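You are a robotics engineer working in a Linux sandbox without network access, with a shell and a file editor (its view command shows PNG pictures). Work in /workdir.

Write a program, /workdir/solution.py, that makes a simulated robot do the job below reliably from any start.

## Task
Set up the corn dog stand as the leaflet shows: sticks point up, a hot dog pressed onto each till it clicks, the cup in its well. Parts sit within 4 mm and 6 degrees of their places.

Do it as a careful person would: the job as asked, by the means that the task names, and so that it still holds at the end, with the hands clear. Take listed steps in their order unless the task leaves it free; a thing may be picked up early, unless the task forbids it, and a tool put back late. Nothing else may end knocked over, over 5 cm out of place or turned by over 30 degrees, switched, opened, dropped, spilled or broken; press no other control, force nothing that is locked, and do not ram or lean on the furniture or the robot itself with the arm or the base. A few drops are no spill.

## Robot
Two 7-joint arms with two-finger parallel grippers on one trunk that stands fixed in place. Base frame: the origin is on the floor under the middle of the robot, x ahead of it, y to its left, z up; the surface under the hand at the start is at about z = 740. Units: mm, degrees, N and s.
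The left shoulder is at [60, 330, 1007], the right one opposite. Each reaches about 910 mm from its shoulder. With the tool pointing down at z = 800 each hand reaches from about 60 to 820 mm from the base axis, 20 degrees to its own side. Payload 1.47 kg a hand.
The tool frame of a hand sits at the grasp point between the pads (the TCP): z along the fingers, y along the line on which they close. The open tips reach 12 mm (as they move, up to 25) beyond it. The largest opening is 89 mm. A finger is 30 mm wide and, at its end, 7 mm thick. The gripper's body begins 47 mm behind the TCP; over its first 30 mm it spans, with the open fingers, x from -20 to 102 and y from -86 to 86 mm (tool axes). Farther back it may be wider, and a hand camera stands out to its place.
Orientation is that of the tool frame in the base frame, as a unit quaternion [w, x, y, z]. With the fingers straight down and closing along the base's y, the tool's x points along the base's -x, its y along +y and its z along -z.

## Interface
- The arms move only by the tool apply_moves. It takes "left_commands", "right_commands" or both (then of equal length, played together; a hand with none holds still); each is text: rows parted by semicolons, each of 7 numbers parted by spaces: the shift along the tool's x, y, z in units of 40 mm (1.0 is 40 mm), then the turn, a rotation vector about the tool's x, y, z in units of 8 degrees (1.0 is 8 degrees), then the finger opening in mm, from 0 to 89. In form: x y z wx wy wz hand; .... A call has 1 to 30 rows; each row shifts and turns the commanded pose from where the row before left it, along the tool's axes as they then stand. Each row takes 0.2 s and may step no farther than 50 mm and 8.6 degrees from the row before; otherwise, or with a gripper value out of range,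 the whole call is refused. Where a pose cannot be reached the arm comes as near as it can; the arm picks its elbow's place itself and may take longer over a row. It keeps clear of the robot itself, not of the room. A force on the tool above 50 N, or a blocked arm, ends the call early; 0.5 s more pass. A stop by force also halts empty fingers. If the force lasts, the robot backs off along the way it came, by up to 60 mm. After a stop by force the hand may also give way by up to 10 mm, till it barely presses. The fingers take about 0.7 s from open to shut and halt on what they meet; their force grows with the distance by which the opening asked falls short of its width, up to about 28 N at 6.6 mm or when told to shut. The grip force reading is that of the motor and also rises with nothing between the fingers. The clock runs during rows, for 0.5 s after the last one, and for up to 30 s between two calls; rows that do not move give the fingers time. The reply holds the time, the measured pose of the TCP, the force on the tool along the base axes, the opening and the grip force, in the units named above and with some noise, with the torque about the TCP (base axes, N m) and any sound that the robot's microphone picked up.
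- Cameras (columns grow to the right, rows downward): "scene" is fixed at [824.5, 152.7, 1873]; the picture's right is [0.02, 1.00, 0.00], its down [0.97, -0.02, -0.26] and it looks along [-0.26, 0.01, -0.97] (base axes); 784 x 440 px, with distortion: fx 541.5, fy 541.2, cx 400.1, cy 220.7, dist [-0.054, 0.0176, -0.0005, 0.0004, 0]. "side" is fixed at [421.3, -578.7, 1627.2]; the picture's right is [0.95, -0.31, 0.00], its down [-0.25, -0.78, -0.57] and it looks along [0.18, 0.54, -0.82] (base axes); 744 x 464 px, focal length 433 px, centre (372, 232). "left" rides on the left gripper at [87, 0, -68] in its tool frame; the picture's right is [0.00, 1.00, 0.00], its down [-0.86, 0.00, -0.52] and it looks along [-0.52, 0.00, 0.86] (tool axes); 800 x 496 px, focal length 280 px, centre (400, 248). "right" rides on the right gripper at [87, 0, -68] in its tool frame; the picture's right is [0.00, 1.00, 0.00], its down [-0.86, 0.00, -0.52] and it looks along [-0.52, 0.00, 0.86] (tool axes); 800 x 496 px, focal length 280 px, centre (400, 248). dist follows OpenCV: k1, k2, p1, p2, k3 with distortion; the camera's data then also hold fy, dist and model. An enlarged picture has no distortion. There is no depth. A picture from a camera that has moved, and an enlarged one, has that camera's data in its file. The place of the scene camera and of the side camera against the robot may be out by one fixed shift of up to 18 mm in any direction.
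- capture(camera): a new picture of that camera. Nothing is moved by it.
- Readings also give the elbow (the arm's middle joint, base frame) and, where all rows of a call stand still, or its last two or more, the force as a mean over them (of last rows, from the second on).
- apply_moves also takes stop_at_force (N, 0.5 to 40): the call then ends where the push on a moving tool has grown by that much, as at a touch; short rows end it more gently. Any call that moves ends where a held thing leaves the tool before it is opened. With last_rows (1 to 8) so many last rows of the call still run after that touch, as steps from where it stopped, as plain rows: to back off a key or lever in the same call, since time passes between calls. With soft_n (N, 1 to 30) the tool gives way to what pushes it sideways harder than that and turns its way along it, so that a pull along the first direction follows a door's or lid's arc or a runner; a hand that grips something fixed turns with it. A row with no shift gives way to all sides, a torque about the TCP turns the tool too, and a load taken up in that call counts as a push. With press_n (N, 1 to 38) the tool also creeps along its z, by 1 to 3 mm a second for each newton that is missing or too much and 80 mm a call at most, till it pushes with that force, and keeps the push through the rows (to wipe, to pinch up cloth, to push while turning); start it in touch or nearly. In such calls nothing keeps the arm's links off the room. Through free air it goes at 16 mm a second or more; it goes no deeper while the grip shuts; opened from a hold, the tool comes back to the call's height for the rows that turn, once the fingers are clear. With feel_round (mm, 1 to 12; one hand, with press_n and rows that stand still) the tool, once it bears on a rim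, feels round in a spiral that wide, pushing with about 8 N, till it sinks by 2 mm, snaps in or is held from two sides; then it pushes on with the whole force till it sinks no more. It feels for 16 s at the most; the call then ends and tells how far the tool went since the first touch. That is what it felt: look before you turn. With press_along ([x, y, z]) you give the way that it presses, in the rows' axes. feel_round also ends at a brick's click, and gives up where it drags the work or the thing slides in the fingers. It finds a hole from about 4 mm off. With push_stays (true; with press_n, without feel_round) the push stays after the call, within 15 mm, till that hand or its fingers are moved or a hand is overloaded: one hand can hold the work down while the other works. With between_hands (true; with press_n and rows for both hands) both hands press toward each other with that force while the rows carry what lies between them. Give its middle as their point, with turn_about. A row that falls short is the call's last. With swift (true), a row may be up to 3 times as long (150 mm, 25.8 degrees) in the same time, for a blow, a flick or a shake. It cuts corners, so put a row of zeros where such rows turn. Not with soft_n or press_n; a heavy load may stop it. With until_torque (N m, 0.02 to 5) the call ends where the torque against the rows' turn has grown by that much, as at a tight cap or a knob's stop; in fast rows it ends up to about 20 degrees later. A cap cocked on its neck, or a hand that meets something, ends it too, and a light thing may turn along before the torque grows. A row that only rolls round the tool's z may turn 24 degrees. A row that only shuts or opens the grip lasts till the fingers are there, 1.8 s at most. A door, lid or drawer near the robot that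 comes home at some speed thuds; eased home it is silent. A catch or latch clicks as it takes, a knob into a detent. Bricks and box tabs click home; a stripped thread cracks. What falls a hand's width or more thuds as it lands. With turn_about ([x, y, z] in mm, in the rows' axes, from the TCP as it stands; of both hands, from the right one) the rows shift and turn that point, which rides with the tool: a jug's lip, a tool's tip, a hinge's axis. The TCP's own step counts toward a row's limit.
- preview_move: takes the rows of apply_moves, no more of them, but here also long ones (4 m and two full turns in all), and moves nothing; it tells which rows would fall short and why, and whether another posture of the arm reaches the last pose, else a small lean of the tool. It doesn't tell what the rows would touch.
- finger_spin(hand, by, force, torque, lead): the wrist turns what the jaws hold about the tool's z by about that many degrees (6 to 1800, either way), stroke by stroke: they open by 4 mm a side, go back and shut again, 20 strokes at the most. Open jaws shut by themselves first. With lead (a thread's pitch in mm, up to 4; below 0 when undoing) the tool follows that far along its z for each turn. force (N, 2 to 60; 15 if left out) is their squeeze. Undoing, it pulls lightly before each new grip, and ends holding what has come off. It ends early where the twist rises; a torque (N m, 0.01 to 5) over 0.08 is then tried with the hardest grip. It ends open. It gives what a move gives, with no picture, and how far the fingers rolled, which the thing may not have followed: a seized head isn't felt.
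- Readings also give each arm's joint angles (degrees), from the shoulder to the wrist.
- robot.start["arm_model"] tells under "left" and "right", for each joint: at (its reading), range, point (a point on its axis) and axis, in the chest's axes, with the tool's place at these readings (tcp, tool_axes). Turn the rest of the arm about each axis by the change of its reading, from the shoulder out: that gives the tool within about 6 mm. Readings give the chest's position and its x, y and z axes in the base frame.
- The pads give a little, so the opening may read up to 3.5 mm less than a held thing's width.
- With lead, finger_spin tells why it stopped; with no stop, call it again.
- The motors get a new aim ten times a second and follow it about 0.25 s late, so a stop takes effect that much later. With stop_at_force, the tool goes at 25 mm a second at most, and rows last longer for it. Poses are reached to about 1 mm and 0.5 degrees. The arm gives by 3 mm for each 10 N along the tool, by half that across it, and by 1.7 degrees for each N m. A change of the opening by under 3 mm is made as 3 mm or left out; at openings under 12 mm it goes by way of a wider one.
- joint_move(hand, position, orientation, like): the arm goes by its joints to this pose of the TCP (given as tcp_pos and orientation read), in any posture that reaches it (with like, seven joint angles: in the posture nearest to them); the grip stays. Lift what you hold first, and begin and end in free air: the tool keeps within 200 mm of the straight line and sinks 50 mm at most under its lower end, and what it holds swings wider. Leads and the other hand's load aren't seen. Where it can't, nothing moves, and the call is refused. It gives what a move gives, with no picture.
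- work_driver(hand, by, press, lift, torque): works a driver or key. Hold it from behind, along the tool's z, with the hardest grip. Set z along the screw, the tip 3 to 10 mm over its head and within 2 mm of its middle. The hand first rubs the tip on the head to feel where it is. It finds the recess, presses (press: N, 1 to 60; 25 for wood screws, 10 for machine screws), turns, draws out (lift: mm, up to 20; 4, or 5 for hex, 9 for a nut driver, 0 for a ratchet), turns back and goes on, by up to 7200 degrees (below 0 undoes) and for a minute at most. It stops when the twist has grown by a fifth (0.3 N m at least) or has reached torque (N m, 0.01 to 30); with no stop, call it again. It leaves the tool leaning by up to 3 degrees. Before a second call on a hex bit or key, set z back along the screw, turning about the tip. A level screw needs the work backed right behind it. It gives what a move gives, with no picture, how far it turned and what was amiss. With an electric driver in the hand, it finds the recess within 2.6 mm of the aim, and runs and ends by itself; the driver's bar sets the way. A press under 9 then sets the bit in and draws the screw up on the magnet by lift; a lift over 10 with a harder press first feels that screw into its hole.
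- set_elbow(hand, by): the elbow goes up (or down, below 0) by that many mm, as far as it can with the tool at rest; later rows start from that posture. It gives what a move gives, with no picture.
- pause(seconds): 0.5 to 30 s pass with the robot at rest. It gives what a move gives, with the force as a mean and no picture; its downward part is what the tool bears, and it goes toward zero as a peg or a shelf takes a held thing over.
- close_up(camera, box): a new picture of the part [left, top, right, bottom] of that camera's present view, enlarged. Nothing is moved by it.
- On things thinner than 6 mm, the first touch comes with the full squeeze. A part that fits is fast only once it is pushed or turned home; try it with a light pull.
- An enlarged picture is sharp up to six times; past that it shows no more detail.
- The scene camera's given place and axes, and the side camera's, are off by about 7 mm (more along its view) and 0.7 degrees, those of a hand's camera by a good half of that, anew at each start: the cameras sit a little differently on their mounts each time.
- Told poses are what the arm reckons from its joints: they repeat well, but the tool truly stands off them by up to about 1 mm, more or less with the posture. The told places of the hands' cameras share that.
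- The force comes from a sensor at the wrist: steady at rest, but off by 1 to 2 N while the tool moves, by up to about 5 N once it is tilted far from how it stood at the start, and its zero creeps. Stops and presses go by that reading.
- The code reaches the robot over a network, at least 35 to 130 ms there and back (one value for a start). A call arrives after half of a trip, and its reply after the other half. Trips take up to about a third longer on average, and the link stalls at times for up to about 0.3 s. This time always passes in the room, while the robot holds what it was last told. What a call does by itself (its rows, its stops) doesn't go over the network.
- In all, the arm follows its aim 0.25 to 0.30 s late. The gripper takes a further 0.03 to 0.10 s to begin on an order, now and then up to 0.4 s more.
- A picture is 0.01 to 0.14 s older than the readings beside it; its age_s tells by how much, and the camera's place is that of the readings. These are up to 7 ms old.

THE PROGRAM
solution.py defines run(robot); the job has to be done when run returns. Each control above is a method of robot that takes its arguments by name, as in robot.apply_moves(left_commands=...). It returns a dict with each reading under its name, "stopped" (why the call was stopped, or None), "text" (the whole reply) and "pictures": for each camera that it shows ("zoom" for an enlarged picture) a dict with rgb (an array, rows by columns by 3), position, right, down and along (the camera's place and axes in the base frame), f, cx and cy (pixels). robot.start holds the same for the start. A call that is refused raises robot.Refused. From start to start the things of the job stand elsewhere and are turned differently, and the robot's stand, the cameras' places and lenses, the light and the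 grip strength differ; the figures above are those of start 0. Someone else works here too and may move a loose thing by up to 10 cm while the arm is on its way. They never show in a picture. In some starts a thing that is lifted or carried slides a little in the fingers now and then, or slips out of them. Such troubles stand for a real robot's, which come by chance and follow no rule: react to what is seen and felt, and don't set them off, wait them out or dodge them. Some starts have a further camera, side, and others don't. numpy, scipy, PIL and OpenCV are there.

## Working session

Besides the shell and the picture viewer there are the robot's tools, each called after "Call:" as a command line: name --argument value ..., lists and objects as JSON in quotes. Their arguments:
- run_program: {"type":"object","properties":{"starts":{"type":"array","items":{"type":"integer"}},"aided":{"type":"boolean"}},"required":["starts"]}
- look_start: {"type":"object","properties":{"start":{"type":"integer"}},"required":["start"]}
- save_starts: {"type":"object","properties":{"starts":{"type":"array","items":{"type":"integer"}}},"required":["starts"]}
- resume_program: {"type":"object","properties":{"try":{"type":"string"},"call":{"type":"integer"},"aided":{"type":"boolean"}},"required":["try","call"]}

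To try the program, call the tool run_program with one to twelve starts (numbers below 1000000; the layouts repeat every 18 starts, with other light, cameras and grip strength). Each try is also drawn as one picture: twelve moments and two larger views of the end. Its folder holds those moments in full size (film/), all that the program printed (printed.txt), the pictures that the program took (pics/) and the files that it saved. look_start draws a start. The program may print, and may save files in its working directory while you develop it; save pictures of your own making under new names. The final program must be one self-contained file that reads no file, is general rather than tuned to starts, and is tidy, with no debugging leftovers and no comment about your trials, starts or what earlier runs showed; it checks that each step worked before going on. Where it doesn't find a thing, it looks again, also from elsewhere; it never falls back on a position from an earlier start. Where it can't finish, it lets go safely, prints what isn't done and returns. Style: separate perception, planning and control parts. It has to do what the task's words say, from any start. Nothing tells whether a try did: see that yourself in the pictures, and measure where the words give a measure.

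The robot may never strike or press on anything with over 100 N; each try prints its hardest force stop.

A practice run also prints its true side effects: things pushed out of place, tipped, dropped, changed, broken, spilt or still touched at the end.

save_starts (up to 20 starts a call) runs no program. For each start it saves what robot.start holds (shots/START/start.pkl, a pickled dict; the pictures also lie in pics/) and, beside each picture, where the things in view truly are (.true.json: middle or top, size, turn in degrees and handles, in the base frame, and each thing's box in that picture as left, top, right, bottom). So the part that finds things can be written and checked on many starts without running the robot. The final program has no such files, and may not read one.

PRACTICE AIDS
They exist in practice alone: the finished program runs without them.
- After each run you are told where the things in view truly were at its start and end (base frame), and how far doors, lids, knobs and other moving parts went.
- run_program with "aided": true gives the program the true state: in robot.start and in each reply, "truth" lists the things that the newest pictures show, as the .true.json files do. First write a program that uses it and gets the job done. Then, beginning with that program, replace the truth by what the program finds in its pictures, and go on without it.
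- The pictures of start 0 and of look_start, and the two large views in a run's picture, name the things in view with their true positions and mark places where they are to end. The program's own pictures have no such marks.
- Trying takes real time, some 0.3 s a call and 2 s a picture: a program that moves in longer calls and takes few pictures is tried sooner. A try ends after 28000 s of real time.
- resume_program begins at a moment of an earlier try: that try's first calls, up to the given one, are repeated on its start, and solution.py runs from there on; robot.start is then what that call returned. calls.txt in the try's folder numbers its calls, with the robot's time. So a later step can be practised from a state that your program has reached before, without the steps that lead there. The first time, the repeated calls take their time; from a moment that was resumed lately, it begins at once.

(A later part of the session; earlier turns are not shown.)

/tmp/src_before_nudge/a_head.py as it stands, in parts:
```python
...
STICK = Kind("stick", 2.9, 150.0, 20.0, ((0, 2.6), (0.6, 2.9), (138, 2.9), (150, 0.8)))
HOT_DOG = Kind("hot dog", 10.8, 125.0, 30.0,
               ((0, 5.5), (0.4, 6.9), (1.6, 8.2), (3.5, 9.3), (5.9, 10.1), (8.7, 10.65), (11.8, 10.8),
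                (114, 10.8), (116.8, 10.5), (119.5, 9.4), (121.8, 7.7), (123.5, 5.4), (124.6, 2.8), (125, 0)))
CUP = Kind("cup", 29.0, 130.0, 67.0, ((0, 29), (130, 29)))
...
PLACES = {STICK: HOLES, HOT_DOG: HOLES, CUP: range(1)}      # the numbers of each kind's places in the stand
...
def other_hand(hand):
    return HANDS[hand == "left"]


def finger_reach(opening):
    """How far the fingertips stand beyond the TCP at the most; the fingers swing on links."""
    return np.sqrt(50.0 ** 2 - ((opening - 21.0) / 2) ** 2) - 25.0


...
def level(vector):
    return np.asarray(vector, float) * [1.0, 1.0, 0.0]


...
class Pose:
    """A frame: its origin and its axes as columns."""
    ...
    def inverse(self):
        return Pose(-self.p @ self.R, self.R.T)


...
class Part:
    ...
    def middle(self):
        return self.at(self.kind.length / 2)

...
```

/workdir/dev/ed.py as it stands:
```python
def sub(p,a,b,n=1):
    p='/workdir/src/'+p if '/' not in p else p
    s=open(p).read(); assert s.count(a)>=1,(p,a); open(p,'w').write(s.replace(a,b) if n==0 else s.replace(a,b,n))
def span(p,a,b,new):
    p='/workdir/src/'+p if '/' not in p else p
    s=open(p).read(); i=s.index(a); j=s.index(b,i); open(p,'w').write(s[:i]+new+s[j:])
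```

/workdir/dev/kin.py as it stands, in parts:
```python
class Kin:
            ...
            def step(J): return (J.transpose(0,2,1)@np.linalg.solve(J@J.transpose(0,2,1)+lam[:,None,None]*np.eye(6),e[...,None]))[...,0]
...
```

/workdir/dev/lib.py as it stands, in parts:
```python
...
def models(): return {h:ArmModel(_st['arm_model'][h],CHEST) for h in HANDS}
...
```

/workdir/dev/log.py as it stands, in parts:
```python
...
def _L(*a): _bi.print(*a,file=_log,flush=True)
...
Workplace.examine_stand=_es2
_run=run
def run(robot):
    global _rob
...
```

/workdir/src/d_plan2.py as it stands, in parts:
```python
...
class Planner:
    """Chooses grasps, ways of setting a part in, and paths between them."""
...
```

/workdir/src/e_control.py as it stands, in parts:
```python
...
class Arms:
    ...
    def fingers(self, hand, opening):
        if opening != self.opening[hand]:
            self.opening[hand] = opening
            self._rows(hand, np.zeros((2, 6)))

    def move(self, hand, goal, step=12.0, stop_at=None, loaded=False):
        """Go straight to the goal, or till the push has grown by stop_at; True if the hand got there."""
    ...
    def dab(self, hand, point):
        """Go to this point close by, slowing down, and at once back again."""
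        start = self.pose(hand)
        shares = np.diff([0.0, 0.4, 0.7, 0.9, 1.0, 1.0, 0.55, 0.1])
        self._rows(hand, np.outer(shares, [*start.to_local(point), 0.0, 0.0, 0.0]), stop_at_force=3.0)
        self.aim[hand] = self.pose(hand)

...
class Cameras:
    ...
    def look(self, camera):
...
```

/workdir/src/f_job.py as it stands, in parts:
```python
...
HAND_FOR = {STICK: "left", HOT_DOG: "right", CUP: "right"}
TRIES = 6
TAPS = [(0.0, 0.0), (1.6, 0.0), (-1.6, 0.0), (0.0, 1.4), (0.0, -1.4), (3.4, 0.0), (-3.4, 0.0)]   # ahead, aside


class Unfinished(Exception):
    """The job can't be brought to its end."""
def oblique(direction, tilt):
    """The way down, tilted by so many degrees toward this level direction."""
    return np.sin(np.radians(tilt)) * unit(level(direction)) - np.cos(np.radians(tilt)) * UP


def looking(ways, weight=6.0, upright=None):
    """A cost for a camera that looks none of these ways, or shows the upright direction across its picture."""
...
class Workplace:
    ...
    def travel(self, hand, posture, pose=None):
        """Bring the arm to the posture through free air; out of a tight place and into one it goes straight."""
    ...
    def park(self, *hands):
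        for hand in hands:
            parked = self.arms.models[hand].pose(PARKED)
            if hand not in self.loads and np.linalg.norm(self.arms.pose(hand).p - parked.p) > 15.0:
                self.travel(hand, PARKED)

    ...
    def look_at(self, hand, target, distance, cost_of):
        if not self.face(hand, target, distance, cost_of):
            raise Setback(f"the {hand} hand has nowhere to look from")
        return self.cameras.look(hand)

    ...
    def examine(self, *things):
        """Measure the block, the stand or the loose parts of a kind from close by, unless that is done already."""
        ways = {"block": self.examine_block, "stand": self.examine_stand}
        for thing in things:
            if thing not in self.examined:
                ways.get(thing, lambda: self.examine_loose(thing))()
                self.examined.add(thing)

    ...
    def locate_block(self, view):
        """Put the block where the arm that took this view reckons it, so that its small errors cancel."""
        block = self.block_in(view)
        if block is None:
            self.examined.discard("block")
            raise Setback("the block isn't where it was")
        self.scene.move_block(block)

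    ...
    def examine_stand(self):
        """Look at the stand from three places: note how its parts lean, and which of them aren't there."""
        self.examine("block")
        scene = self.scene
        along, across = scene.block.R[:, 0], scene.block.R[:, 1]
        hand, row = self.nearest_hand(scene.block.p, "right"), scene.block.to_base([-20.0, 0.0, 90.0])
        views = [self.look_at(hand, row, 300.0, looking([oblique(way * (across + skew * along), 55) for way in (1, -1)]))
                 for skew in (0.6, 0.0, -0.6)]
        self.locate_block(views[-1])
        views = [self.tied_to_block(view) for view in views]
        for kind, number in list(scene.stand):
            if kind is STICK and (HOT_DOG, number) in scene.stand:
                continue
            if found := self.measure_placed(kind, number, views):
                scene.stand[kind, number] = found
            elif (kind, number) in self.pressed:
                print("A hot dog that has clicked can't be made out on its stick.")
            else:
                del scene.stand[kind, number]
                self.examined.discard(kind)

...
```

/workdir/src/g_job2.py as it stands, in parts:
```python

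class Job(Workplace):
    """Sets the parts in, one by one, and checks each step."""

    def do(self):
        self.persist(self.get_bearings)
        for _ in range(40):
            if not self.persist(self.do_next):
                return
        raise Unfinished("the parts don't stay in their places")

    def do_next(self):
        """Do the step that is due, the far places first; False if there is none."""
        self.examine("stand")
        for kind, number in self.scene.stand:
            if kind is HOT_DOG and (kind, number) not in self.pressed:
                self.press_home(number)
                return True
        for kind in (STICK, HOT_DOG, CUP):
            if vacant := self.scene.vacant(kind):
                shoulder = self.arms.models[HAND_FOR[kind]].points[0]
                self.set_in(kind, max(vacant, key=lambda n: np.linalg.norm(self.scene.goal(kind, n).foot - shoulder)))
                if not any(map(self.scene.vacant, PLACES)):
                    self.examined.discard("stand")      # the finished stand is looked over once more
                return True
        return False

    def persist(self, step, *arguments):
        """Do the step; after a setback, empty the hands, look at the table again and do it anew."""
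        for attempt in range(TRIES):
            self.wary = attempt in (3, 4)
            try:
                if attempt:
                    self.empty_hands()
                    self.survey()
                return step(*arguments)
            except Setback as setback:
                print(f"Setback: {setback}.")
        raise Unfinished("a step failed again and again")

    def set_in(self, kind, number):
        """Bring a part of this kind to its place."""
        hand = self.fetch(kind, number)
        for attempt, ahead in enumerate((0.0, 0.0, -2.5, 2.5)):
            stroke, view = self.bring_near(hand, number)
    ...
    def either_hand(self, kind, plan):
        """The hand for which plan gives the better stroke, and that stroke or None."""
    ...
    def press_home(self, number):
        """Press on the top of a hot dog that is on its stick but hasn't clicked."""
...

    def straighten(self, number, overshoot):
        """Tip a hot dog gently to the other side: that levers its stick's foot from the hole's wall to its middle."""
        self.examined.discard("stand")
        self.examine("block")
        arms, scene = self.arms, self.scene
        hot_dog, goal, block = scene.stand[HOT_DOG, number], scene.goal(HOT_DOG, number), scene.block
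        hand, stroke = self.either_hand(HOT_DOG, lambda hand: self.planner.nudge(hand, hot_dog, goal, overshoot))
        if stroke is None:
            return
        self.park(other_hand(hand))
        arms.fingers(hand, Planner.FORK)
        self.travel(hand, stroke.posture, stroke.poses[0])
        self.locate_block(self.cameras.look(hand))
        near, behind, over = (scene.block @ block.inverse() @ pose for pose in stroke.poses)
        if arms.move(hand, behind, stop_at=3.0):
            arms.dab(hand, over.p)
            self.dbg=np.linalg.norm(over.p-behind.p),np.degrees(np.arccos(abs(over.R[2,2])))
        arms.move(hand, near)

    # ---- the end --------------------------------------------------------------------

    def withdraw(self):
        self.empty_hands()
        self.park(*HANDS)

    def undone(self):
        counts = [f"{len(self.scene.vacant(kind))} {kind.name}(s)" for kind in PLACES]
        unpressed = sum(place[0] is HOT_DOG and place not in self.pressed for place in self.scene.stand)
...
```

```bash
cd /workdir; cat src/e_control.py; grep -n "def nudge" -A48 src/d_plan2.py; grep -n "class Scene" -A130 src/a_head.py
```

```text
# ======================================================================================
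# Control: the arms and the cameras
# ======================================================================================

class Setback(Exception):
    """A step didn't work; the job looks at the table again and tries anew."""


class NoWay(Setback):
    """An arm can't get to a posture."""

    def __init__(self, hand, posture):
        super().__init__(f"the {hand} arm finds no way")
        self.posture = posture


Push = enum.Enum("Push", "CLICKED RESISTED MET_NOTHING")


class Arms:
    """Moves the hands and keeps their latest readings."""

    ROW_TURN = np.radians(5.0)
    GIVE = 1.2          # how far the aim has to go beyond a touch for each newton, at the most

    def __init__(self, robot):
        self.robot, self.readings = robot, dict(robot.start)
        chest = Pose(np.array(robot.start["chest position"], float), np.array(robot.start["chest axes"], float).T)
        self.models = {hand: ArmModel(robot.start["arm_model"][hand], chest) for hand in HANDS}
        self.opening = {hand: 89.0 for hand in HANDS}
        self.aim = {hand: self.pose(hand) for hand in HANDS}     # under load a hand stands off its aim
        self.clicks = 0

    def note(self, reply):
        self.readings.update(reply)
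        self.clicks += any(sound in str(reply.get("heard")) for sound in ("snap", "click"))
        return reply

    def pose(self, hand):
        w, x, y, z = self.readings[f"{hand}_orientation"]
        return Pose(np.array(self.readings[f"{hand}_tcp_pos"], float), Rotation.from_quat([x, y, z, w]).as_matrix())

    def posture(self, hand):
        return np.radians(self.readings[f"{hand}_joint angles"])

    def width(self, hand):
        return self.readings[f"{hand}_width"]

    def _rows(self, hand, steps, **options):
        rows = np.column_stack([steps[:, :3] / 40.0, np.degrees(steps[:, 3:]) / 8.0,
                                np.full(len(steps), self.opening[hand])])
        commands = ";".join(" ".join(f"{value:.5f}" for value in row) for row in rows)
        return self.note(self.robot.apply_moves(**{f"{hand}_commands": commands}, **options))

    def fingers(self, hand, opening):
        if opening != self.opening[hand]:
            self.opening[hand] = opening
            self._rows(hand, np.zeros((2, 6)))

    def move(self, hand, goal, step=12.0, stop_at=None, loaded=False):
        """Go straight to the goal, or till the push has grown by stop_at; True if the hand got there."""
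        start = self.aim[hand] if loaded else self.pose(hand)
        shift, twist = goal.p - start.p, Rotation.from_matrix(start.R.T @ goal.R).as_rotvec()
        count = int(np.clip(np.ceil(max(np.linalg.norm(shift) / step, np.linalg.norm(twist) / self.ROW_TURN)), 1, 30))
        steps = np.array([[*(shift @ start.R @ turn(twist * row / count)), *twist] for row in range(count)]) / count
        reply = self._rows(hand, steps, **({"stop_at_force": stop_at} if stop_at else {}))
        self.aim[hand] = self.pose(hand) if reply["stopped"] else goal
        return not reply["stopped"]

    def move_to_height(self, hand, z, **options):
        """Go straight up or down from where the hand is aimed."""
        return self.move(hand, self.aim[hand].shifted((z - self.aim[hand].p[2]) * UP), loaded=True, **options)

    def dab(self, hand, point):
        """Go to this point close by, slowing down, and at once back again."""
        start = self.pose(hand)
        shares = np.diff([0.0, 0.4, 0.7, 0.9, 1.0, 1.0, 0.55, 0.1])
        self._rows(hand, np.outer(shares, [*start.to_local(point), 0.0, 0.0, 0.0]), stop_at_force=3.0)
        self.aim[hand] = self.pose(hand)

    def push_till_click(self, hand, seat, forces):
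        """From a touch, push down past the seat with each of these forces in turn till a click is heard."""
        clicks = self.clicks
        for force in forces:
            depth = min(self.pose(hand).p[2], seat.p[2]) - self.GIVE * force
            went_on = self.move_to_height(hand, depth, step=2.0, stop_at=force)
            if self.clicks > clicks:
                return Push.CLICKED
            if went_on and self.readings[f"{hand}_force"][2] < 5.0:
                return Push.MET_NOTHING
        return Push.RESISTED

    def swing(self, hand, posture, pose=None, splits=3):
        """Go by the joints to the posture; a move that is refused is made in two halves."""
        pose = pose or self.models[hand].pose(posture)
        x, y, z, w = Rotation.from_matrix(pose.R).as_quat().tolist()
        try:
            reply = self.note(self.robot.joint_move(hand=hand, position=pose.p.tolist(), orientation=[w, x, y, z],
                                                    like=np.degrees(posture).tolist()))
        except self.robot.Refused as refusal:
            if not splits:
                raise NoWay(hand, posture) from refusal
            self.swing(hand, (self.posture(hand) + posture) / 2, None, splits - 1)
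            self.swing(hand, posture, pose, splits - 1)
            return
        self.aim[hand] = self.pose(hand)
        if reply["stopped"]:
            raise Setback(f"the {hand} arm was stopped on its way ({reply['stopped']})")


class Cameras:
    """Takes pictures, with the robot's own parts left out of them."""

    def __init__(self, robot, arms):
        self.robot, self.arms = robot, arms
        pictures = robot.start["pictures"]
        self.fixed = {name: told_pose(pictures[name]) for name in ("scene", "side") if name in pictures}
        self.mounts = {hand: arms.pose(hand).inverse() @ told_pose(pictures[hand]) for hand in HANDS}
        self.calibrated = set()

    def look(self, camera):
        picture = self.arms.note(self.robot.capture(camera=camera))["pictures"][camera]
        pose = self.fixed.get(camera) or self.arms.pose(camera) @ self.mounts[camera]
        solids = []
        for hand in HANDS:
            centres, radii = hand_balls(self.arms.width(hand))
            margin = 0.5 if camera == hand and hand in self.calibrated else 5.0
            solids += list(ball_solids(self.arms.pose(hand).to_base(centres), radii + margin))
            if camera != hand:
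                links, radii = self.arms.models[hand].link_balls(self.arms.posture(hand))
                solids += list(ball_solids(links[0], radii))
        return View(picture, pose).without(*solids)
220:    def nudge(self, hand, hot_dog, goal, overshoot):
221-        """A stroke [near, behind, over] that tips a leaning hot dog's top so far past its goal.
222-
223-        The round top is led in the gap between the two fingers' edges. Where the neighbours leave
224-        no room to push against its lean, the stroke only makes it lean across the row.
225-        """
226-        obstacles, options, across = Obstacles(self.scene, without=[hot_dog]), [], self.scene.block.R[:, 1]
227-        top, upright = (part.at(HOT_DOG.length - HOT_DOG.radius) for part in (hot_dog, goal))
228-        back, reach = unit(level(upright - top)), np.sqrt(HOT_DOG.radius ** 2 - (self.FORK / 2) ** 2)
229-        ways = [(3.0 * skew ** 2, turn(UP * skew) @ back, overshoot * back) for skew in np.radians(range(-24, 25, 8))]
230-        ways += [(4.0 - way @ back, way, 5.0 * way) for way in (across, -across) if way @ back > -0.3]
231-        for (cost, way, beyond), side, tilt in itertools.product(ways, (1, -1), np.radians([0, 15, -15, 30, -30])):
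232-            axes, edges = (axes_from(np.sin(angle) * way - np.cos(angle) * UP, side * way)
233-                           for angle in (tilt, min(tilt, 0.0)))      # tips that lead touch with their corners
234-            touch = Pose(top + edges @ [-side * reach, 0, 3.0] - axes @ [side * 15.0, 0, finger_reach(self.FORK)], axes)
235-            behind, over = touch.shifted(-3.0 * way), touch.shifted(level(upright - top) + beyond)
236-            near = behind.shifted(-self.HOVER * edges[:, 2])
237-            room = obstacles.hand_clearance([*between(near, behind, 4), over], self.FORK).min()
238-            if room > -1.0:
239-                options.append((cost + 2.0 * abs(tilt) - 0.1 * min(room, 3.0), [near, behind, over], None))
240-        return self.best_stroke(hand, options, obstacles)
241-
242-    def _directions(self):
243-        """Level ways for the fingers to face."""
244-        return [self.scene.block.R @ heading(yaw) for yaw in np.radians(np.arange(0, 360, 10))]
245-
246-    def take_options(self, part, faced, lean, distances):
247-        """Ways to take a lying part, leaning toward the foot of faced: (cost, [hover, grasp, lifted], load)."""
248-        obstacles, itself, kind = Obstacles(self.scene, without=[part]), Obstacles.of_part(part), part.kind
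249-        down = unit(part.axis * part.axis[2] - UP)
250-        side = np.cross(part.axis, down)
251-        tip = finger_reach(kind.opening)
252-        overlaps = np.array([13.5, 12.0, 10.5, 9.0, 7.5, 6.0] + [4.5, 3.0, 1.8] * bool(lean == 0))
253-        corner = 15.0 * np.sin(lean) - 3.5 * (np.sin(lean) + np.cos(lean) - 1)
254-        depths = tip - (overlaps - corner) / np.cos(lean)
255-        options = []
256-        for roll in np.radians([0, -8, 8, -16, 16, -24, 24, -32, 32, -40, 40]):
257-            approach = np.cos(roll) * down + np.sin(roll) * side
258-            for preference, distance in enumerate(distances):
259-                poses = [grasp_pose(faced, approach, lean, distance, depth) for depth in depths]
260-                gaps = obstacles.hand_clearance(poses, kind.opening)
261-                fitting = np.flatnonzero((gaps >= np.minimum(2.4, 0.35 * overlaps)) & (depths < tip + 1))
262-                if not len(fitting):
263-                    continue
264-                grasp, overlap = poses[fitting[0]], overlaps[fitting[0]]
265-                if itself.hand_clearance([grasp], kind.opening)[0] < 2.0:
266-                    continue
267-                hover, lifted = grasp.shifted(-self.HOVER * approach), grasp.shifted(self.LIFT * UP)
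268-                way_in = obstacles.hand_clearance(between(grasp, hover, 6), kind.opening)
220:class Scene:
221-    """What is known of the table."""
222-    table_z: float = NOMINAL_TABLE_Z
223-    block: Pose = None                             # middle of the top face, x toward the well
224-    trays: dict = field(default_factory=dict)      # Tray -> Pose on the table, x along the rails
225-    leaflet: Pose = None                           # middle of its front foot, x toward its back
226-    loose: list = field(default_factory=list)      # the parts that lie or stand about
227-    stand: dict = field(default_factory=dict)      # (kind, number of a place) -> the part that stands there
228-    doubt: float = 0.0                             # how far off all of these places may be
229-
230-    def goal(self, kind, number):
231-        """Where a part is to end."""
232-        offset = WELL_OFFSET if kind is CUP else HOLE_OFFSETS[number]
233-        height = {STICK: -HOLE_DEPTH, HOT_DOG: HOT_DOG_RISE, CUP: -WELL_DEPTH}[kind]
234-        return Part(kind, self.block.to_base([offset, 0.0, height]), UP)
235-
236-    def vacant(self, kind):
237-        return [number for number in PLACES[kind] if (kind, number) not in self.stand]
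238-
239-    def loose_of(self, kind):
240-        return [part for part in self.loose if part.kind is kind]
241-
242-    def set_loose(self, kind, parts):
243-        self.loose = [part for part in self.loose if part.kind is not kind] + parts
244-
245-    def parts(self):
246-        return [*self.loose, *self.stand.values()]
247-
248-    def on_block(self, point):
249-        return lies_within(self.block, BLOCK_SIZE[:2], point)
250-
251-    def tray_under(self, point):
252-        for tray, pose in self.trays.items():
253-            if lies_within(pose, (tray.length, tray.width), point):
254-                return tray
255-        return None
256-
257-    def resting_height(self, kind, point):
258-        """How high the axis of a part is likely to be that lies at this place."""
259-        tray = self.tray_under(point)
260-        if tray and tray is TRAY_OF.get(kind):
261-            return self.table_z + tray.part_height
262-        return self.table_z + kind.radius + (tray.rail_top if tray else BLOCK_SIZE[2] * self.on_block(point))
263-
264-    def laid_to_rest(self, rod, eye):
265-        """A rod that seems to lie level on what is under it, put just there; it looks the same from the eye."""
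266-        heights = [self.resting_height(rod.kind, rod.middle), self.table_z + rod.kind.radius]
267-        heights += [heights[1] + tray.plate for tray in [self.tray_under(rod.middle)] if tray]
268-        height = min(heights, key=lambda height: abs(height - rod.middle[2] + 2.0))
269-        if abs(rod.middle[2] - height) > 7.0 or abs(rod.axis[2]) > 0.06:
270-            return rod
271-        foot, head = (end + (eye - end) * (height - end[2]) / (eye[2] - end[2]) for end in (rod.foot, rod.head))
272-        return Part.about(rod.kind, (foot + head) / 2, unit(head - foot))
273-
274-    def notches(self, kind):
275-        """Rods of this kind as they would lie in the notches of their tray."""
276-        tray = TRAY_OF[kind]
277-        pose = self.trays[tray]
278-        return [Part.about(kind, pose.to_base([offset, 0.0, tray.part_height]), pose.R[:, 1])
279-                for offset in NOTCH_OFFSETS]
280-
281-    def in_notch(self, part):
282-        if part.kind not in TRAY_OF:
283-            return False
284-        ends = self.trays[TRAY_OF[part.kind]].to_local([part.foot, part.head])
285-        return abs(ends[:, 1].mean()) < 30.0 and np.abs(ends[:, :1] - NOTCH_OFFSETS).max(0).min() < 9.0
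286-
287-    def move_block(self, pose):
288-        """Note that the block, with all that stands in it, is at this pose."""
289-        self.stand = {place: part.moved(pose @ self.block.inverse()) for place, part in self.stand.items()}
290-        self.block = pose
291-
292-    def move_tray(self, tray, pose):
293-        """Note that the tray, with all that lies on it, is at this pose."""
294-        if tray in self.trays:
295-            motion = pose @ self.trays[tray].inverse()
296-            self.loose = [part.moved(motion) if self.tray_under(part.middle) is tray else part
297-                          for part in self.loose]
298-        self.trays[tray] = pose
```

```bash
cd /workdir; cat > /tmp/e1.py <<'EOF'
exec(open('/workdir/dev/ed.py').read())
span('g_job2.py','class Job(Workplace):','    def persist(','''class Job(Workplace):
    """Sets the parts in, one by one, and checks each step."""

    def __init__(self, robot):
        super().__init__(robot)
        self.leans = {number: [] for number in PLACES[HOT_DOG]}      # how each hot dog leant before each nudge

    def do(self):
        self.persist(self.get_bearings)
        for _ in range(50):
            if not self.persist(self.do_next):
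                break
        else:
            raise Unfinished("the parts don't stay in their places")
        if self.leaning(TOLERANCE):
            raise Unfinished("a hot dog keeps leaning too far")

    def do_next(self):
        """Do the step that is due, the far places first; False if there is none."""
        self.examine("stand")
        for kind, number in self.scene.stand:
            if kind is HOT_DOG and (kind, number) not in self.pressed:
                self.press_home(number)
                return True
        return self.fill_place(STICK) or self.fill_place(HOT_DOG) or self.straighten() or self.fill_place(CUP)

    def fill_place(self, kind):
        """Set in one part of this kind; False if all are in."""
        vacant, shoulder = self.scene.vacant(kind), self.arms.models[HAND_FOR[kind]].points[0]
        if vacant:
            self.set_in(kind, max(vacant, key=lambda n: np.linalg.norm(self.scene.goal(kind, n).foot - shoulder)))
            if kind is not STICK and not self.scene.vacant(kind):
                self.examined.discard("stand")
        return bool(vacant)

''')
sub('g_job2.py','''        """Do the step that is due, the far places first; False if there is none."""''','''        """Do the step that is due; False if there is none."""''')
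sub('g_job2.py','''"""Set in one part of this kind; False if all are in."""''','''"""Set in one part of this kind, the far places first; False if all are in."""''')
span('g_job2.py','    def straighten(self, number, overshoot):','    # ---- the end','''    # ---- straightening --------------------------------------------------------------

    def leaning(self, limit):
        """The places of the hot dogs whose middles are farther off than this."""
        return [number for kind, number in self.scene.stand
                if kind is HOT_DOG and np.linalg.norm(self.scene.offset(kind, number)) > limit]

    def straighten(self):
        """Nudge the hot dogs that lean too far, harder those that fell back; False if there is none to nudge."""
        limit = TOLERANCE - (1.0 if self.scene.vacant(CUP) else 0.4)       # setting the cup in shakes them a little
        numbers = [number for number in sorted(self.leaning(limit)) if len(self.leans[number]) < NUDGES]
        for number in numbers:
            leans = [*self.leans[number], self.scene.offset(HOT_DOG, number)]
            fallen_back = sum(np.sign(before @ after) for before, after in zip(leans, leans[1:]))
            self.nudge(number, np.clip(2.4 + 0.3 * fallen_back, 1.8, 3.3))
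            self.leans[number] = leans
        return bool(numbers)

    def nudge(self, number, overshoot):
        """Tip a hot dog gently to the other side: that levers its stick's foot from the hole's wall to its middle."""
        self.examined.discard("stand")
        self.examine("block")
        arms, scene = self.arms, self.scene
        hot_dog, goal, block = scene.stand[HOT_DOG, number], scene.goal(HOT_DOG, number), scene.block
        hand, stroke = self.either_hand(HOT_DOG, lambda hand: self.planner.nudge(hand, hot_dog, goal, overshoot))
        if stroke is None:
            return
        self.park(other_hand(hand))
        arms.fingers(hand, Planner.FORK)
        self.travel(hand, stroke.posture, stroke.poses[0])
        self.locate_block(self.cameras.look(hand))
        near, behind, over = (scene.block @ block.inverse() @ pose for pose in stroke.poses)
        if arms.move(hand, behind, stop_at=3.0):
            arms.dab(hand, over.p)
        arms.move(hand, near)

''')
sub('a_head.py','''    def vacant(self, kind):''','''    def offset(self, kind, number):
        """How far the middle of a part in the stand is beside where it is to be."""
        return level(self.stand[kind, number].middle - self.goal(kind, number).middle)

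    def vacant(self, kind):''')
sub('f_job.py','TRIES = 6\n','TRIES = 6\nNUDGES = 7\nTOLERANCE = 4.0\n')
sub('f_job.py','''        views = [self.look_at(hand, row, 300.0, looking([oblique(way * (across + skew * along), 55) for way in (1, -1)]))
                 for skew in (0.6, 0.0, -0.6)]
''','''        views = [self.look_at(hand, row, 300.0, looking([oblique(way, 55), oblique(-way, 55)]))
                 for way in (across + 0.6 * along, across, across - 0.6 * along)]
''')
sub('d_plan2.py','''            touch = Pose(top + edges @ [-side * reach, 0, 3.0] - axes @ [side * 15.0, 0, finger_reach(self.FORK)], axes)
''','''            corner = axes @ [side * 15.0, 0.0, finger_reach(self.FORK)]
            touch = Pose(top + edges @ [-side * reach, 0.0, 3.0] - corner, axes)
''')
EOF
python /tmp/e1.py; cat >> dev/log.py <<'EOF'
EOF
python - <<'EOF'
s=open('/workdir/dev/log.py').read()
s=s.replace("_run=run\n","""_nu=Job.nudge
def _nu2(self,number,overshoot):
    _L('== NUDGE',number,'%.1f'%overshoot,self.scene.block.R.T@self.scene.offset(HOT_DOG,number)); return _nu(self,number,overshoot)
Job.nudge=_nu2
_run=run
""")
open('/workdir/dev/log.py','w').write(s)
EOF
./build.sh dev/log.py; awk 'length>120{print FILENAME": "FNR": "length}' src/*.py; sed -n 1,60p src/a_head.py
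```

```text
2870 solution.py
src/d_plan2.py: 284: 121
"""Set up the corn dog stand: six sticks into the block, a hot dog onto each, the cup into its well.

Units are mm, N and radians unless a name says otherwise; places are in the robot's base frame.
The file has five parts: geometry, perception, planning, control and the job itself.
"""
import contextlib
import copy
import enum
import itertools
from dataclasses import dataclass, field, replace

import cv2
import numpy as np
from scipy import ndimage
from scipy.optimize import least_squares
from scipy.spatial.transform import Rotation

# ======================================================================================
# Geometry: the parts' dimensions and small helpers
# ======================================================================================

UP = np.array([0.0, 0.0, 1.0])
HANDS = ("left", "right")
NOMINAL_TABLE_Z = 740.0
ARM_ERROR = 0.8       # how far a hand may truly stand off its reading, along each axis

BLOCK_SIZE = (360.0, 100.0, 36.0)
HOLES = range(6)
HOLE_OFFSETS = -155.0 + 46.0 * np.array(HOLES)  # along the block, from its middle toward the well
HOLE_RADIUS, HOLE_DEPTH, CHAMFER = 3.5, 30.0, 2.0
HOT_DOG_RISE = 56.5                           # of a hot dog's foot over the block, once it has clicked
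WELL_OFFSET, WELL_RADIUS, WELL_DEPTH = 137.0, 29.6, 24.0


@dataclass(frozen=True)
class Kind:
    """A kind of round part."""
    name: str
    radius: float
    length: float
    opening: float        # finger opening for taking it and for letting it go
    profile: tuple        # (distance from the foot, radius) along its outside

    def radius_at(self, distances):
        return np.interp(distances, *np.array(self.profile).T)


STICK = Kind("stick", 2.9, 150.0, 20.0, ((0, 2.6), (0.6, 2.9), (138, 2.9), (150, 0.8)))
HOT_DOG = Kind("hot dog", 10.8, 125.0, 30.0,
               ((0, 5.5), (0.4, 6.9), (1.6, 8.2), (3.5, 9.3), (5.9, 10.1), (8.7, 10.65), (11.8, 10.8),
                (114, 10.8), (116.8, 10.5), (119.5, 9.4), (121.8, 7.7), (123.5, 5.4), (124.6, 2.8), (125, 0)))
CUP = Kind("cup", 29.0, 130.0, 67.0, ((0, 29), (130, 29)))
CUP_MOUTH = 28.0                              # its inner radius
PLACES = {STICK: HOLES, HOT_DOG: HOLES, CUP: range(1)}      # the numbers of each kind's places in the stand


@dataclass(frozen=True)
class Tray:
    """A plate with two notched rails across which six parts lie."""
    length: float
```

Call:
run_program --starts '[126,128,130]' --aided true

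```text
start 126: the program ran to its end; ended at 765 s after 438 calls; force stops 0; side effects: none; picture: runs/045_start126/film.png
truly, at the start (base frame, mm): skewer block middle [615.0, 90.0, 758.0], turned -15.0 degrees; pointed stick middle [577.0, 349.0, 761.0], turned 170.0 degrees; pointed stick middle [619.0, 342.0, 761.0], turned 170.0 degrees; pointed stick middle [661.0, 334.0, 761.0], turned 170.0 degrees; pointed stick middle [703.0, 326.0, 761.0], turned 170.0 degrees; pointed stick middle [746.0, 318.0, 761.0], turned 170.0 degrees; pointed stick middle [788.0, 310.0, 761.0], turned 170.0 degrees; dipping cup middle [485.0, -142.0, 805.0], turned 123.0 degrees; hot dog middle [466.0, -344.0, 760.0], turned -165.0 degrees; hot dog middle [508.0, -334.0, 760.0], turned -165.0 degrees; hot dog middle [550.0, -325.0, 760.0], turned -165.0 degrees; hot dog middle [592.0, -315.0, 760.0], turned -165.0 degrees; hot dog middle [633.0, -306.0, 760.0], turned -165.0 degrees; hot dog middle [675.0, -296.0, 760.0], turned -165.0 degrees; ribbed board middle [571.0, -320.0, 750.0], turned -77.0 degrees
truly, at the end (base frame, mm): skewer block middle [615.0, 90.0, 758.0], turned -15.0 degrees; pointed stick middle [687.0, 70.0, 821.0], turned -77.0 degrees; pointed stick middle [642.0, 83.0, 821.0], turned -83.0 degrees; pointed stick middle [600.0, 95.0, 821.0], turned -85.0 degrees; pointed stick middle [555.0, 107.0, 821.0], turned -88.0 degrees; pointed stick middle [510.0, 120.0, 821.0], turned -99.0 degrees; pointed stick middle [465.0, 131.0, 821.0], turned -95.0 degrees; dipping cup middle [748.0, 54.0, 817.0], turned 48.0 degrees; hot dog middle [687.0, 69.0, 895.0], turned 14.0 degrees; hot dog middle [641.0, 83.0, 895.0], turned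 25.0 degrees; hot dog middle [601.0, 96.0, 895.0], turned 24.0 degrees; hot dog middle [556.0, 107.0, 895.0], turned 5.0 degrees; hot dog middle [509.0, 122.0, 895.0], turned 35.0 degrees; hot dog middle [464.0, 130.0, 895.0], turned 4.0 degrees; muffin middle [475.0, -830.0, 756.0], turned -40.0 degrees; muffin middle [560.0, -820.0, 756.0], turned 10.0 degrees
466 stand [4.  4.7 4.4 4.9 4.4 3.9] 12
537 stand [4.4 5.3 2.7 3.9 1.3 1.5] 12
595 stand [4.1 4.  3.2 3.1 2.1 2.9] 12
657 stand [2.1 3.6 3.7 2.3 2.4 3.2] 12
707 stand [2.4 2.5 1.1 2.5 2.7 1.1] 12
760 stand [2.8 2.  0.8 2.2 3.  0.9] 13
760 The stand is set up.

start 128: the program ran to its end; ended at 924 s after 560 calls; force stops 0; side effects: none; picture: runs/045_start128/film.png
truly, at the start (base frame, mm): skewer block middle [531.0, -86.0, 758.0], turned 1.0 degrees; pointed stick middle [415.0, 245.0, 761.0], turned 180.0 degrees; pointed stick middle [458.0, 245.0, 761.0], turned 180.0 degrees; pointed stick middle [501.0, 245.0, 761.0], turned 180.0 degrees; pointed stick middle [544.0, 245.0, 761.0], turned 180.0 degrees; pointed stick middle [587.0, 245.0, 761.0], turned 180.0 degrees; pointed stick middle [630.0, 244.0, 761.0], turned 180.0 degrees; dipping cup middle [705.0, -294.0, 805.0], turned -167.0 degrees; hot dog middle [368.0, -350.0, 760.0], turned -179.0 degrees; hot dog middle [411.0, -351.0, 760.0], turned -179.0 degrees; hot dog middle [454.0, -352.0, 760.0], turned -179.0 degrees; hot dog middle [497.0, -353.0, 760.0], turned -179.0 degrees; hot dog middle [540.0, -354.0, 760.0], turned -179.0 degrees; hot dog middle [583.0, -355.0, 760.0], turned -179.0 degrees; ribbed board middle [476.0, -353.0, 750.0], turned -91.0 degrees; stick rest middle [523.0, 245.0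, 751.0], turned -90.0 degrees
truly, at the end (base frame, mm): skewer block middle [531.0, -86.0, 758.0], turned 1.0 degrees; pointed stick middle [605.0, -85.0, 821.0], turned -89.0 degrees; pointed stick middle [558.0, -87.0, 821.0], turned -36.0 degrees; pointed stick middle [513.0, -88.0, 821.0], turned -41.0 degrees; pointed stick middle [466.0, -88.0, 821.0], turned -36.0 degrees; pointed stick middle [422.0, -87.0, 821.0], turned -26.0 degrees; pointed stick middle [375.0, -88.0, 821.0], turned -31.0 degrees; dipping cup middle [668.0, -83.0, 817.0], turned -130.0 degrees; hot dog middle [604.0, -85.0, 895.0], turned 59.0 degrees; hot dog middle [556.0, -88.0, 895.0], turned 70.0 degrees; hot dog middle [511.0, -90.0, 895.0], turned 51.0 degrees; hot dog middle [465.0, -89.0, 895.0], turned -49.0 degrees; hot dog middle [423.0, -86.0, 895.0], turned -38.0 degrees; hot dog middle [374.0, -87.0, 895.0], turned -44.0 degrees; muffin middle [375.0, -880.0, 756.0], turned -40.0 degrees; muffin middle [460.0, -870.0, 756.0], turned 10.0 degrees
461 stand [2.2 4.1 4.1 4.2 4.6 5.2] 12
518 stand [2.6 3.8 4.1 3.5 2.5 1.9] 12
557 stand [3.  2.9 4.3 3.1 3.  2.4] 12
598 stand [3.7 4.2 3.9 3.1 3.1 2. ] 12
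656 stand [2.  1.5 4.7 3.4 3.8 3. ] 12
694 stand [3.3 2.4 2.1 3.3 3.3 4.3] 12
741 stand [3.3 3.9 2.4 2.8 3.2 2. ] 12
777 stand [2.3 0.7 2.8 3.6 3.5 3.3] 12
817 stand [3.3 1.  3.  3.4 3.7 1.5] 12
848 stand [2.6 3.1 2.8 4.  4.4 1.9] 12
870 stand [2.8 2.2 2.8 3.9 4.5 1.9] 12
901 stand [3.6 2.1 3.4 4.1 4.9 2.2] 13
920 stand [1.8 2.3 3.5 4.1 4.9 2.4] 13
920 Not finished: a hot dog keeps leaning too far. Not set in: 0 stick(s), 0 hot dog(s), 0 cup(s); not pressed hom

start 130: the program ran to its end; ended at 2384 s after 1321 calls; force stops 0; side effects: none; picture: runs/045_start130/film.png
truly, at the start (base frame, mm): skewer block middle [652.0, 105.0, 758.0], turned 2.0 degrees; pointed stick middle [581.0, 371.0, 761.0], turned -173.0 degrees; pointed stick middle [624.0, 376.0, 761.0], turned -173.0 degrees; pointed stick middle [667.0, 381.0, 761.0], turned -173.0 degrees; pointed stick middle [710.0, 386.0, 761.0], turned -173.0 degrees; pointed stick middle [752.0, 391.0, 761.0], turned -173.0 degrees; pointed stick middle [795.0, 396.0, 761.0], turned -173.0 degrees; dipping cup middle [767.0, -48.0, 805.0], turned 85.0 degrees; hot dog middle [487.0, -195.0, 760.0], turned -173.0 degrees; hot dog middle [530.0, -192.0, 760.0], turned -173.0 degrees; hot dog middle [573.0, -188.0, 760.0], turned -173.0 degrees; hot dog middle [616.0, -185.0, 760.0], turned -173.0 degrees; hot dog middle [659.0, -181.0, 760.0], turned -173.0 degrees; hot dog middle [702.0, -178.0, 760.0], turned -173.0 degrees; ribbed board middle [594.0, -186.0, 750.0], turned -85.0 degrees
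truly, at the end (base frame, mm): skewer block middle [652.0, 105.0, 758.0], turned 2.0 degrees; pointed stick middle [728.0, 108.0, 821.0], turned -66.0 degrees; pointed stick middle [681.0, 105.0, 821.0], turned -68.0 degrees; pointed stick middle [635.0, 103.0, 821.0], turned -73.0 degrees; pointed stick middle [588.0, 103.0, 821.0], turned -74.0 degrees; pointed stick middle [543.0, 102.0, 821.0], turned -64.0 degrees; pointed stick middle [498.0, 99.0, 821.0], turned -100.0 degrees; dipping cup middle [520.0, -40.0, 805.0], turned -138.0 degrees; hot dog middle [730.0, 108.0, 895.0], turned 72.0 degrees; hot dog middle [682.0, 105.0, 895.0], turned 23.0 degrees; hot dog middle [636.0, 102.0, 895.0], turned 22.0 degrees; hot dog middle [587.0, 103.0, 895.0], turned 33.0 degrees; hot dog middle [543.0, 103.0, 895.0], turned -17.0 degrees; hot dog middle [499.0, 99.0, 895.0], turned -25.0 degrees; muffin middle [525.0, -830.0, 756.0], turned -40.0 degrees
478 stand [4.4 3.  4.5 4.7 4.7 4.6] 12
545 stand [1.9 3.9 4.6 4.3 4.7 2.1] 12
593 stand [1.6 3.9 4.8 4.3 0.5 2.4] 12
634 stand [3.4 3.2 3.8 3.4 1.  3.1] 12
693 stand [4.9 2.8 4.5 0.4 1.9 1.8] 12
725 stand [1.6 3.3 1.7 0.8 3.9 1.9] 12
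757 stand [1.9 1.6 4.1 1.1 3.3 2.4] 12
789 stand [2.6 1.4 1.7 1.8 3.5 2.1] 12
811 stand [2.1 2.  2.1 1.3 0.8 2.6] 12
1058 Setback: the cup can't be taken so that it can be set in.
1318 Setback: the cup can't be taken so that it can be set in.
1583 Setback: the cup can't be taken so that it can be set in.
1857 Setback: the cup can't be taken so that it can be set in.
2124 Setback: the cup can't be taken so that it can be set in.
2382 Setback: the cup can't be taken so that it can be set in.
2382 Not finished: a step failed again and again. Not set in: 0 stick(s), 0 hot dog(s), 1 cup(s); not pressed home:
```

```bash
cd /workdir; nproc; uptime; for r in runs/045*; do echo $r; ls -l --time-style=full-iso $r | head -8; ls -lt --time-style=full-iso $r/*.pkl | awk '{print $7,$9}' | sed -n '1p;$p'; done; grep -n "NUDGE\|^stand" runs/045_start128/log.txt | cut -c1-100
```

```text
2
 03:48:19 up 18:44,  0 users,  load average: 0.10, 0.11, 0.09
runs/045_start126
total 51716
-rw-r--r-- 1 agent agent    5897 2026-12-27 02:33:43.562389740 +0000 001_fixed_views.pkl
-rw-r--r-- 1 agent agent  479311 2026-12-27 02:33:43.570664379 +0000 001_fixed_views.png
-rw-r--r-- 1 agent agent    6849 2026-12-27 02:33:54.040007065 +0000 002_calibrate.pkl
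-rw-r--r-- 1 agent agent  436697 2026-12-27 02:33:54.050664762 +0000 002_calibrate.png
-rw-r--r-- 1 agent agent    6851 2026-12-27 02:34:01.828867661 +0000 003_calibrate.pkl
-rw-r--r-- 1 agent agent  446836 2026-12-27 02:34:01.838665047 +0000 003_calibrate.png
-rw-r--r-- 1 agent agent    6849 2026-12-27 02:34:07.988270444 +0000 004_calibrate.pkl
02:58:42.711576483 runs/045_start126/106_examine_stand.pkl
02:33:43.562389740 runs/045_start126/001_fixed_views.pkl
runs/045_start128
total 67960
-rw-r--r-- 1 agent agent    6137 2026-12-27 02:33:51.459585989 +0000 001_fixed_views.pkl
-rw-r--r-- 1 agent agent  478707 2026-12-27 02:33:51.470664668 +0000 001_fixed_views.png
-rw-r--r-- 1 agent agent    6854 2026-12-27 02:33:59.617769453 +0000 002_calibrate.pkl
-rw-r--r-- 1 agent agent  469840 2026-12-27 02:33:59.630664966 +0000 002_calibrate.png
-rw-r--r-- 1 agent agent    6851 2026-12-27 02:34:09.568776620 +0000 003_calibrate.pkl
-rw-r--r-- 1 agent agent  454728 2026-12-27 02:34:09.578665329 +0000 003_calibrate.png
-rw-r--r-- 1 agent agent    6849 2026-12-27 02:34:16.480773068 +0000 004_calibrate.pkl
03:02:10.379960345 runs/045_start128/141_examine_stand.pkl
02:33:51.459585989 runs/045_start128/001_fixed_views.pkl
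runs/045_start130
total 142740
-rw-r--r-- 1 agent agent    6017 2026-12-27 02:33:41.294258505 +0000 001_fixed_views.pkl
-rw-r--r-- 1 agent agent  504167 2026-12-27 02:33:41.302664296 +0000 001_fixed_views.png
-rw-r--r-- 1 agent agent    6854 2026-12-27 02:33:52.526915315 +0000 002_calibrate.pkl
-rw-r--r-- 1 agent agent  547333 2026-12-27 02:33:52.538664707 +0000 002_calibrate.png
-rw-r--r-- 1 agent agent    6851 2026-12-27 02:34:00.702821838 +0000 003_calibrate.pkl
-rw-r--r-- 1 agent agent  512594 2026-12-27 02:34:00.714665005 +0000 003_calibrate.png
-rw-r--r-- 1 agent agent    6854 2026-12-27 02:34:07.644992144 +0000 004_calibrate.pkl
03:44:11.422989490 runs/045_start130/271_take.pkl
02:33:41.294258505 runs/045_start130/001_fixed_views.pkl
440:stand [2.2 4.1 4.1 4.2 4.6 5.2] 12
441:== NUDGE 1 2.4 [-1.7  3.7  0. ]
449:== NUDGE 2 2.4 [-3.9  1.1  0. ]
456:== NUDGE 3 2.4 [ 0.7 -4.1  0. ]
463:== NUDGE 4 2.4 [ 0.4 -4.6  0. ]
470:== NUDGE 5 2.4 [-3.8 -3.4  0. ]
494:stand [2.6 3.8 4.1 3.5 2.5 1.9] 12
495:== NUDGE 1 2.7 [-2.   3.2  0. ]
503:== NUDGE 2 2.7 [-4.   0.1  0. ]
510:== NUDGE 3 2.7 [-1.5 -3.2  0. ]
534:stand [3.  2.9 4.3 3.1 3.  2.4] 12
535:== NUDGE 2 3.0 [-4.2  0.8  0. ]
543:== NUDGE 3 3.0 [-1.1 -2.9  0. ]
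550:== NUDGE 4 2.1 [-1.8  2.4  0. ]
575:stand [3.7 4.2 3.9 3.1 3.1 2. ] 12
576:== NUDGE 0 2.4 [-2.6 -2.7  0. ]
584:== NUDGE 1 2.4 [ 3.1 -2.9  0. ]
591:== NUDGE 2 3.3 [-3.8  0.7  0. ]
598:== NUDGE 3 3.3 [-1.5 -2.7  0. ]
605:== NUDGE 4 1.8 [ 0.  -3.1  0. ]
629:stand [2.  1.5 4.7 3.4 3.8 3. ] 12
630:== NUDGE 2 3.3 [-4.6 -1.   0. ]
638:== NUDGE 3 3.3 [-2.  -2.7  0. ]
645:== NUDGE 4 2.1 [-3.  -2.3  0. ]
669:stand [3.3 2.4 2.1 3.3 3.3 4.3] 12
670:== NUDGE 0 2.1 [-1.   3.1  0. ]
678:== NUDGE 3 3.3 [0.1 3.3 0. ]
685:== NUDGE 4 2.4 [-0.7 -3.2  0. ]
692:== NUDGE 5 2.1 [1.7 3.9 0. ]
716:stand [3.3 3.9 2.4 2.8 3.2 2. ] 12
717:== NUDGE 0 1.8 [ 0.1 -3.3  0. ]
725:== NUDGE 1 2.7 [-1.3 -3.6  0. ]
732:== NUDGE 4 2.7 [-0.6 -3.1  0. ]
756:stand [2.3 0.7 2.8 3.6 3.5 3.3] 12
757:== NUDGE 3 3.0 [ 0.4 -3.5  0. ]
765:== NUDGE 4 3.0 [-3.2 -1.5  0. ]
772:== NUDGE 5 2.4 [3.1 1.  0. ]
796:stand [3.3 1.  3.  3.4 3.7 1.5] 12
797:== NUDGE 0 1.8 [-2.6  1.9  0. ]
805:== NUDGE 2 3.3 [2.8 1.2 0. ]
829:stand [2.6 3.1 2.8 4.  4.4 1.9] 12
830:== NUDGE 1 3.0 [-2.7 -1.5  0. ]
855:stand [2.8 2.2 2.8 3.9 4.5 1.9] 12
895:stand [3.6 2.1 3.4 4.1 4.9 2.2] 13
896:== NUDGE 0 1.8 [ 0.1 -3.6  0. ]
922:stand [1.8 2.3 3.5 4.1 4.9 2.4] 13
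```

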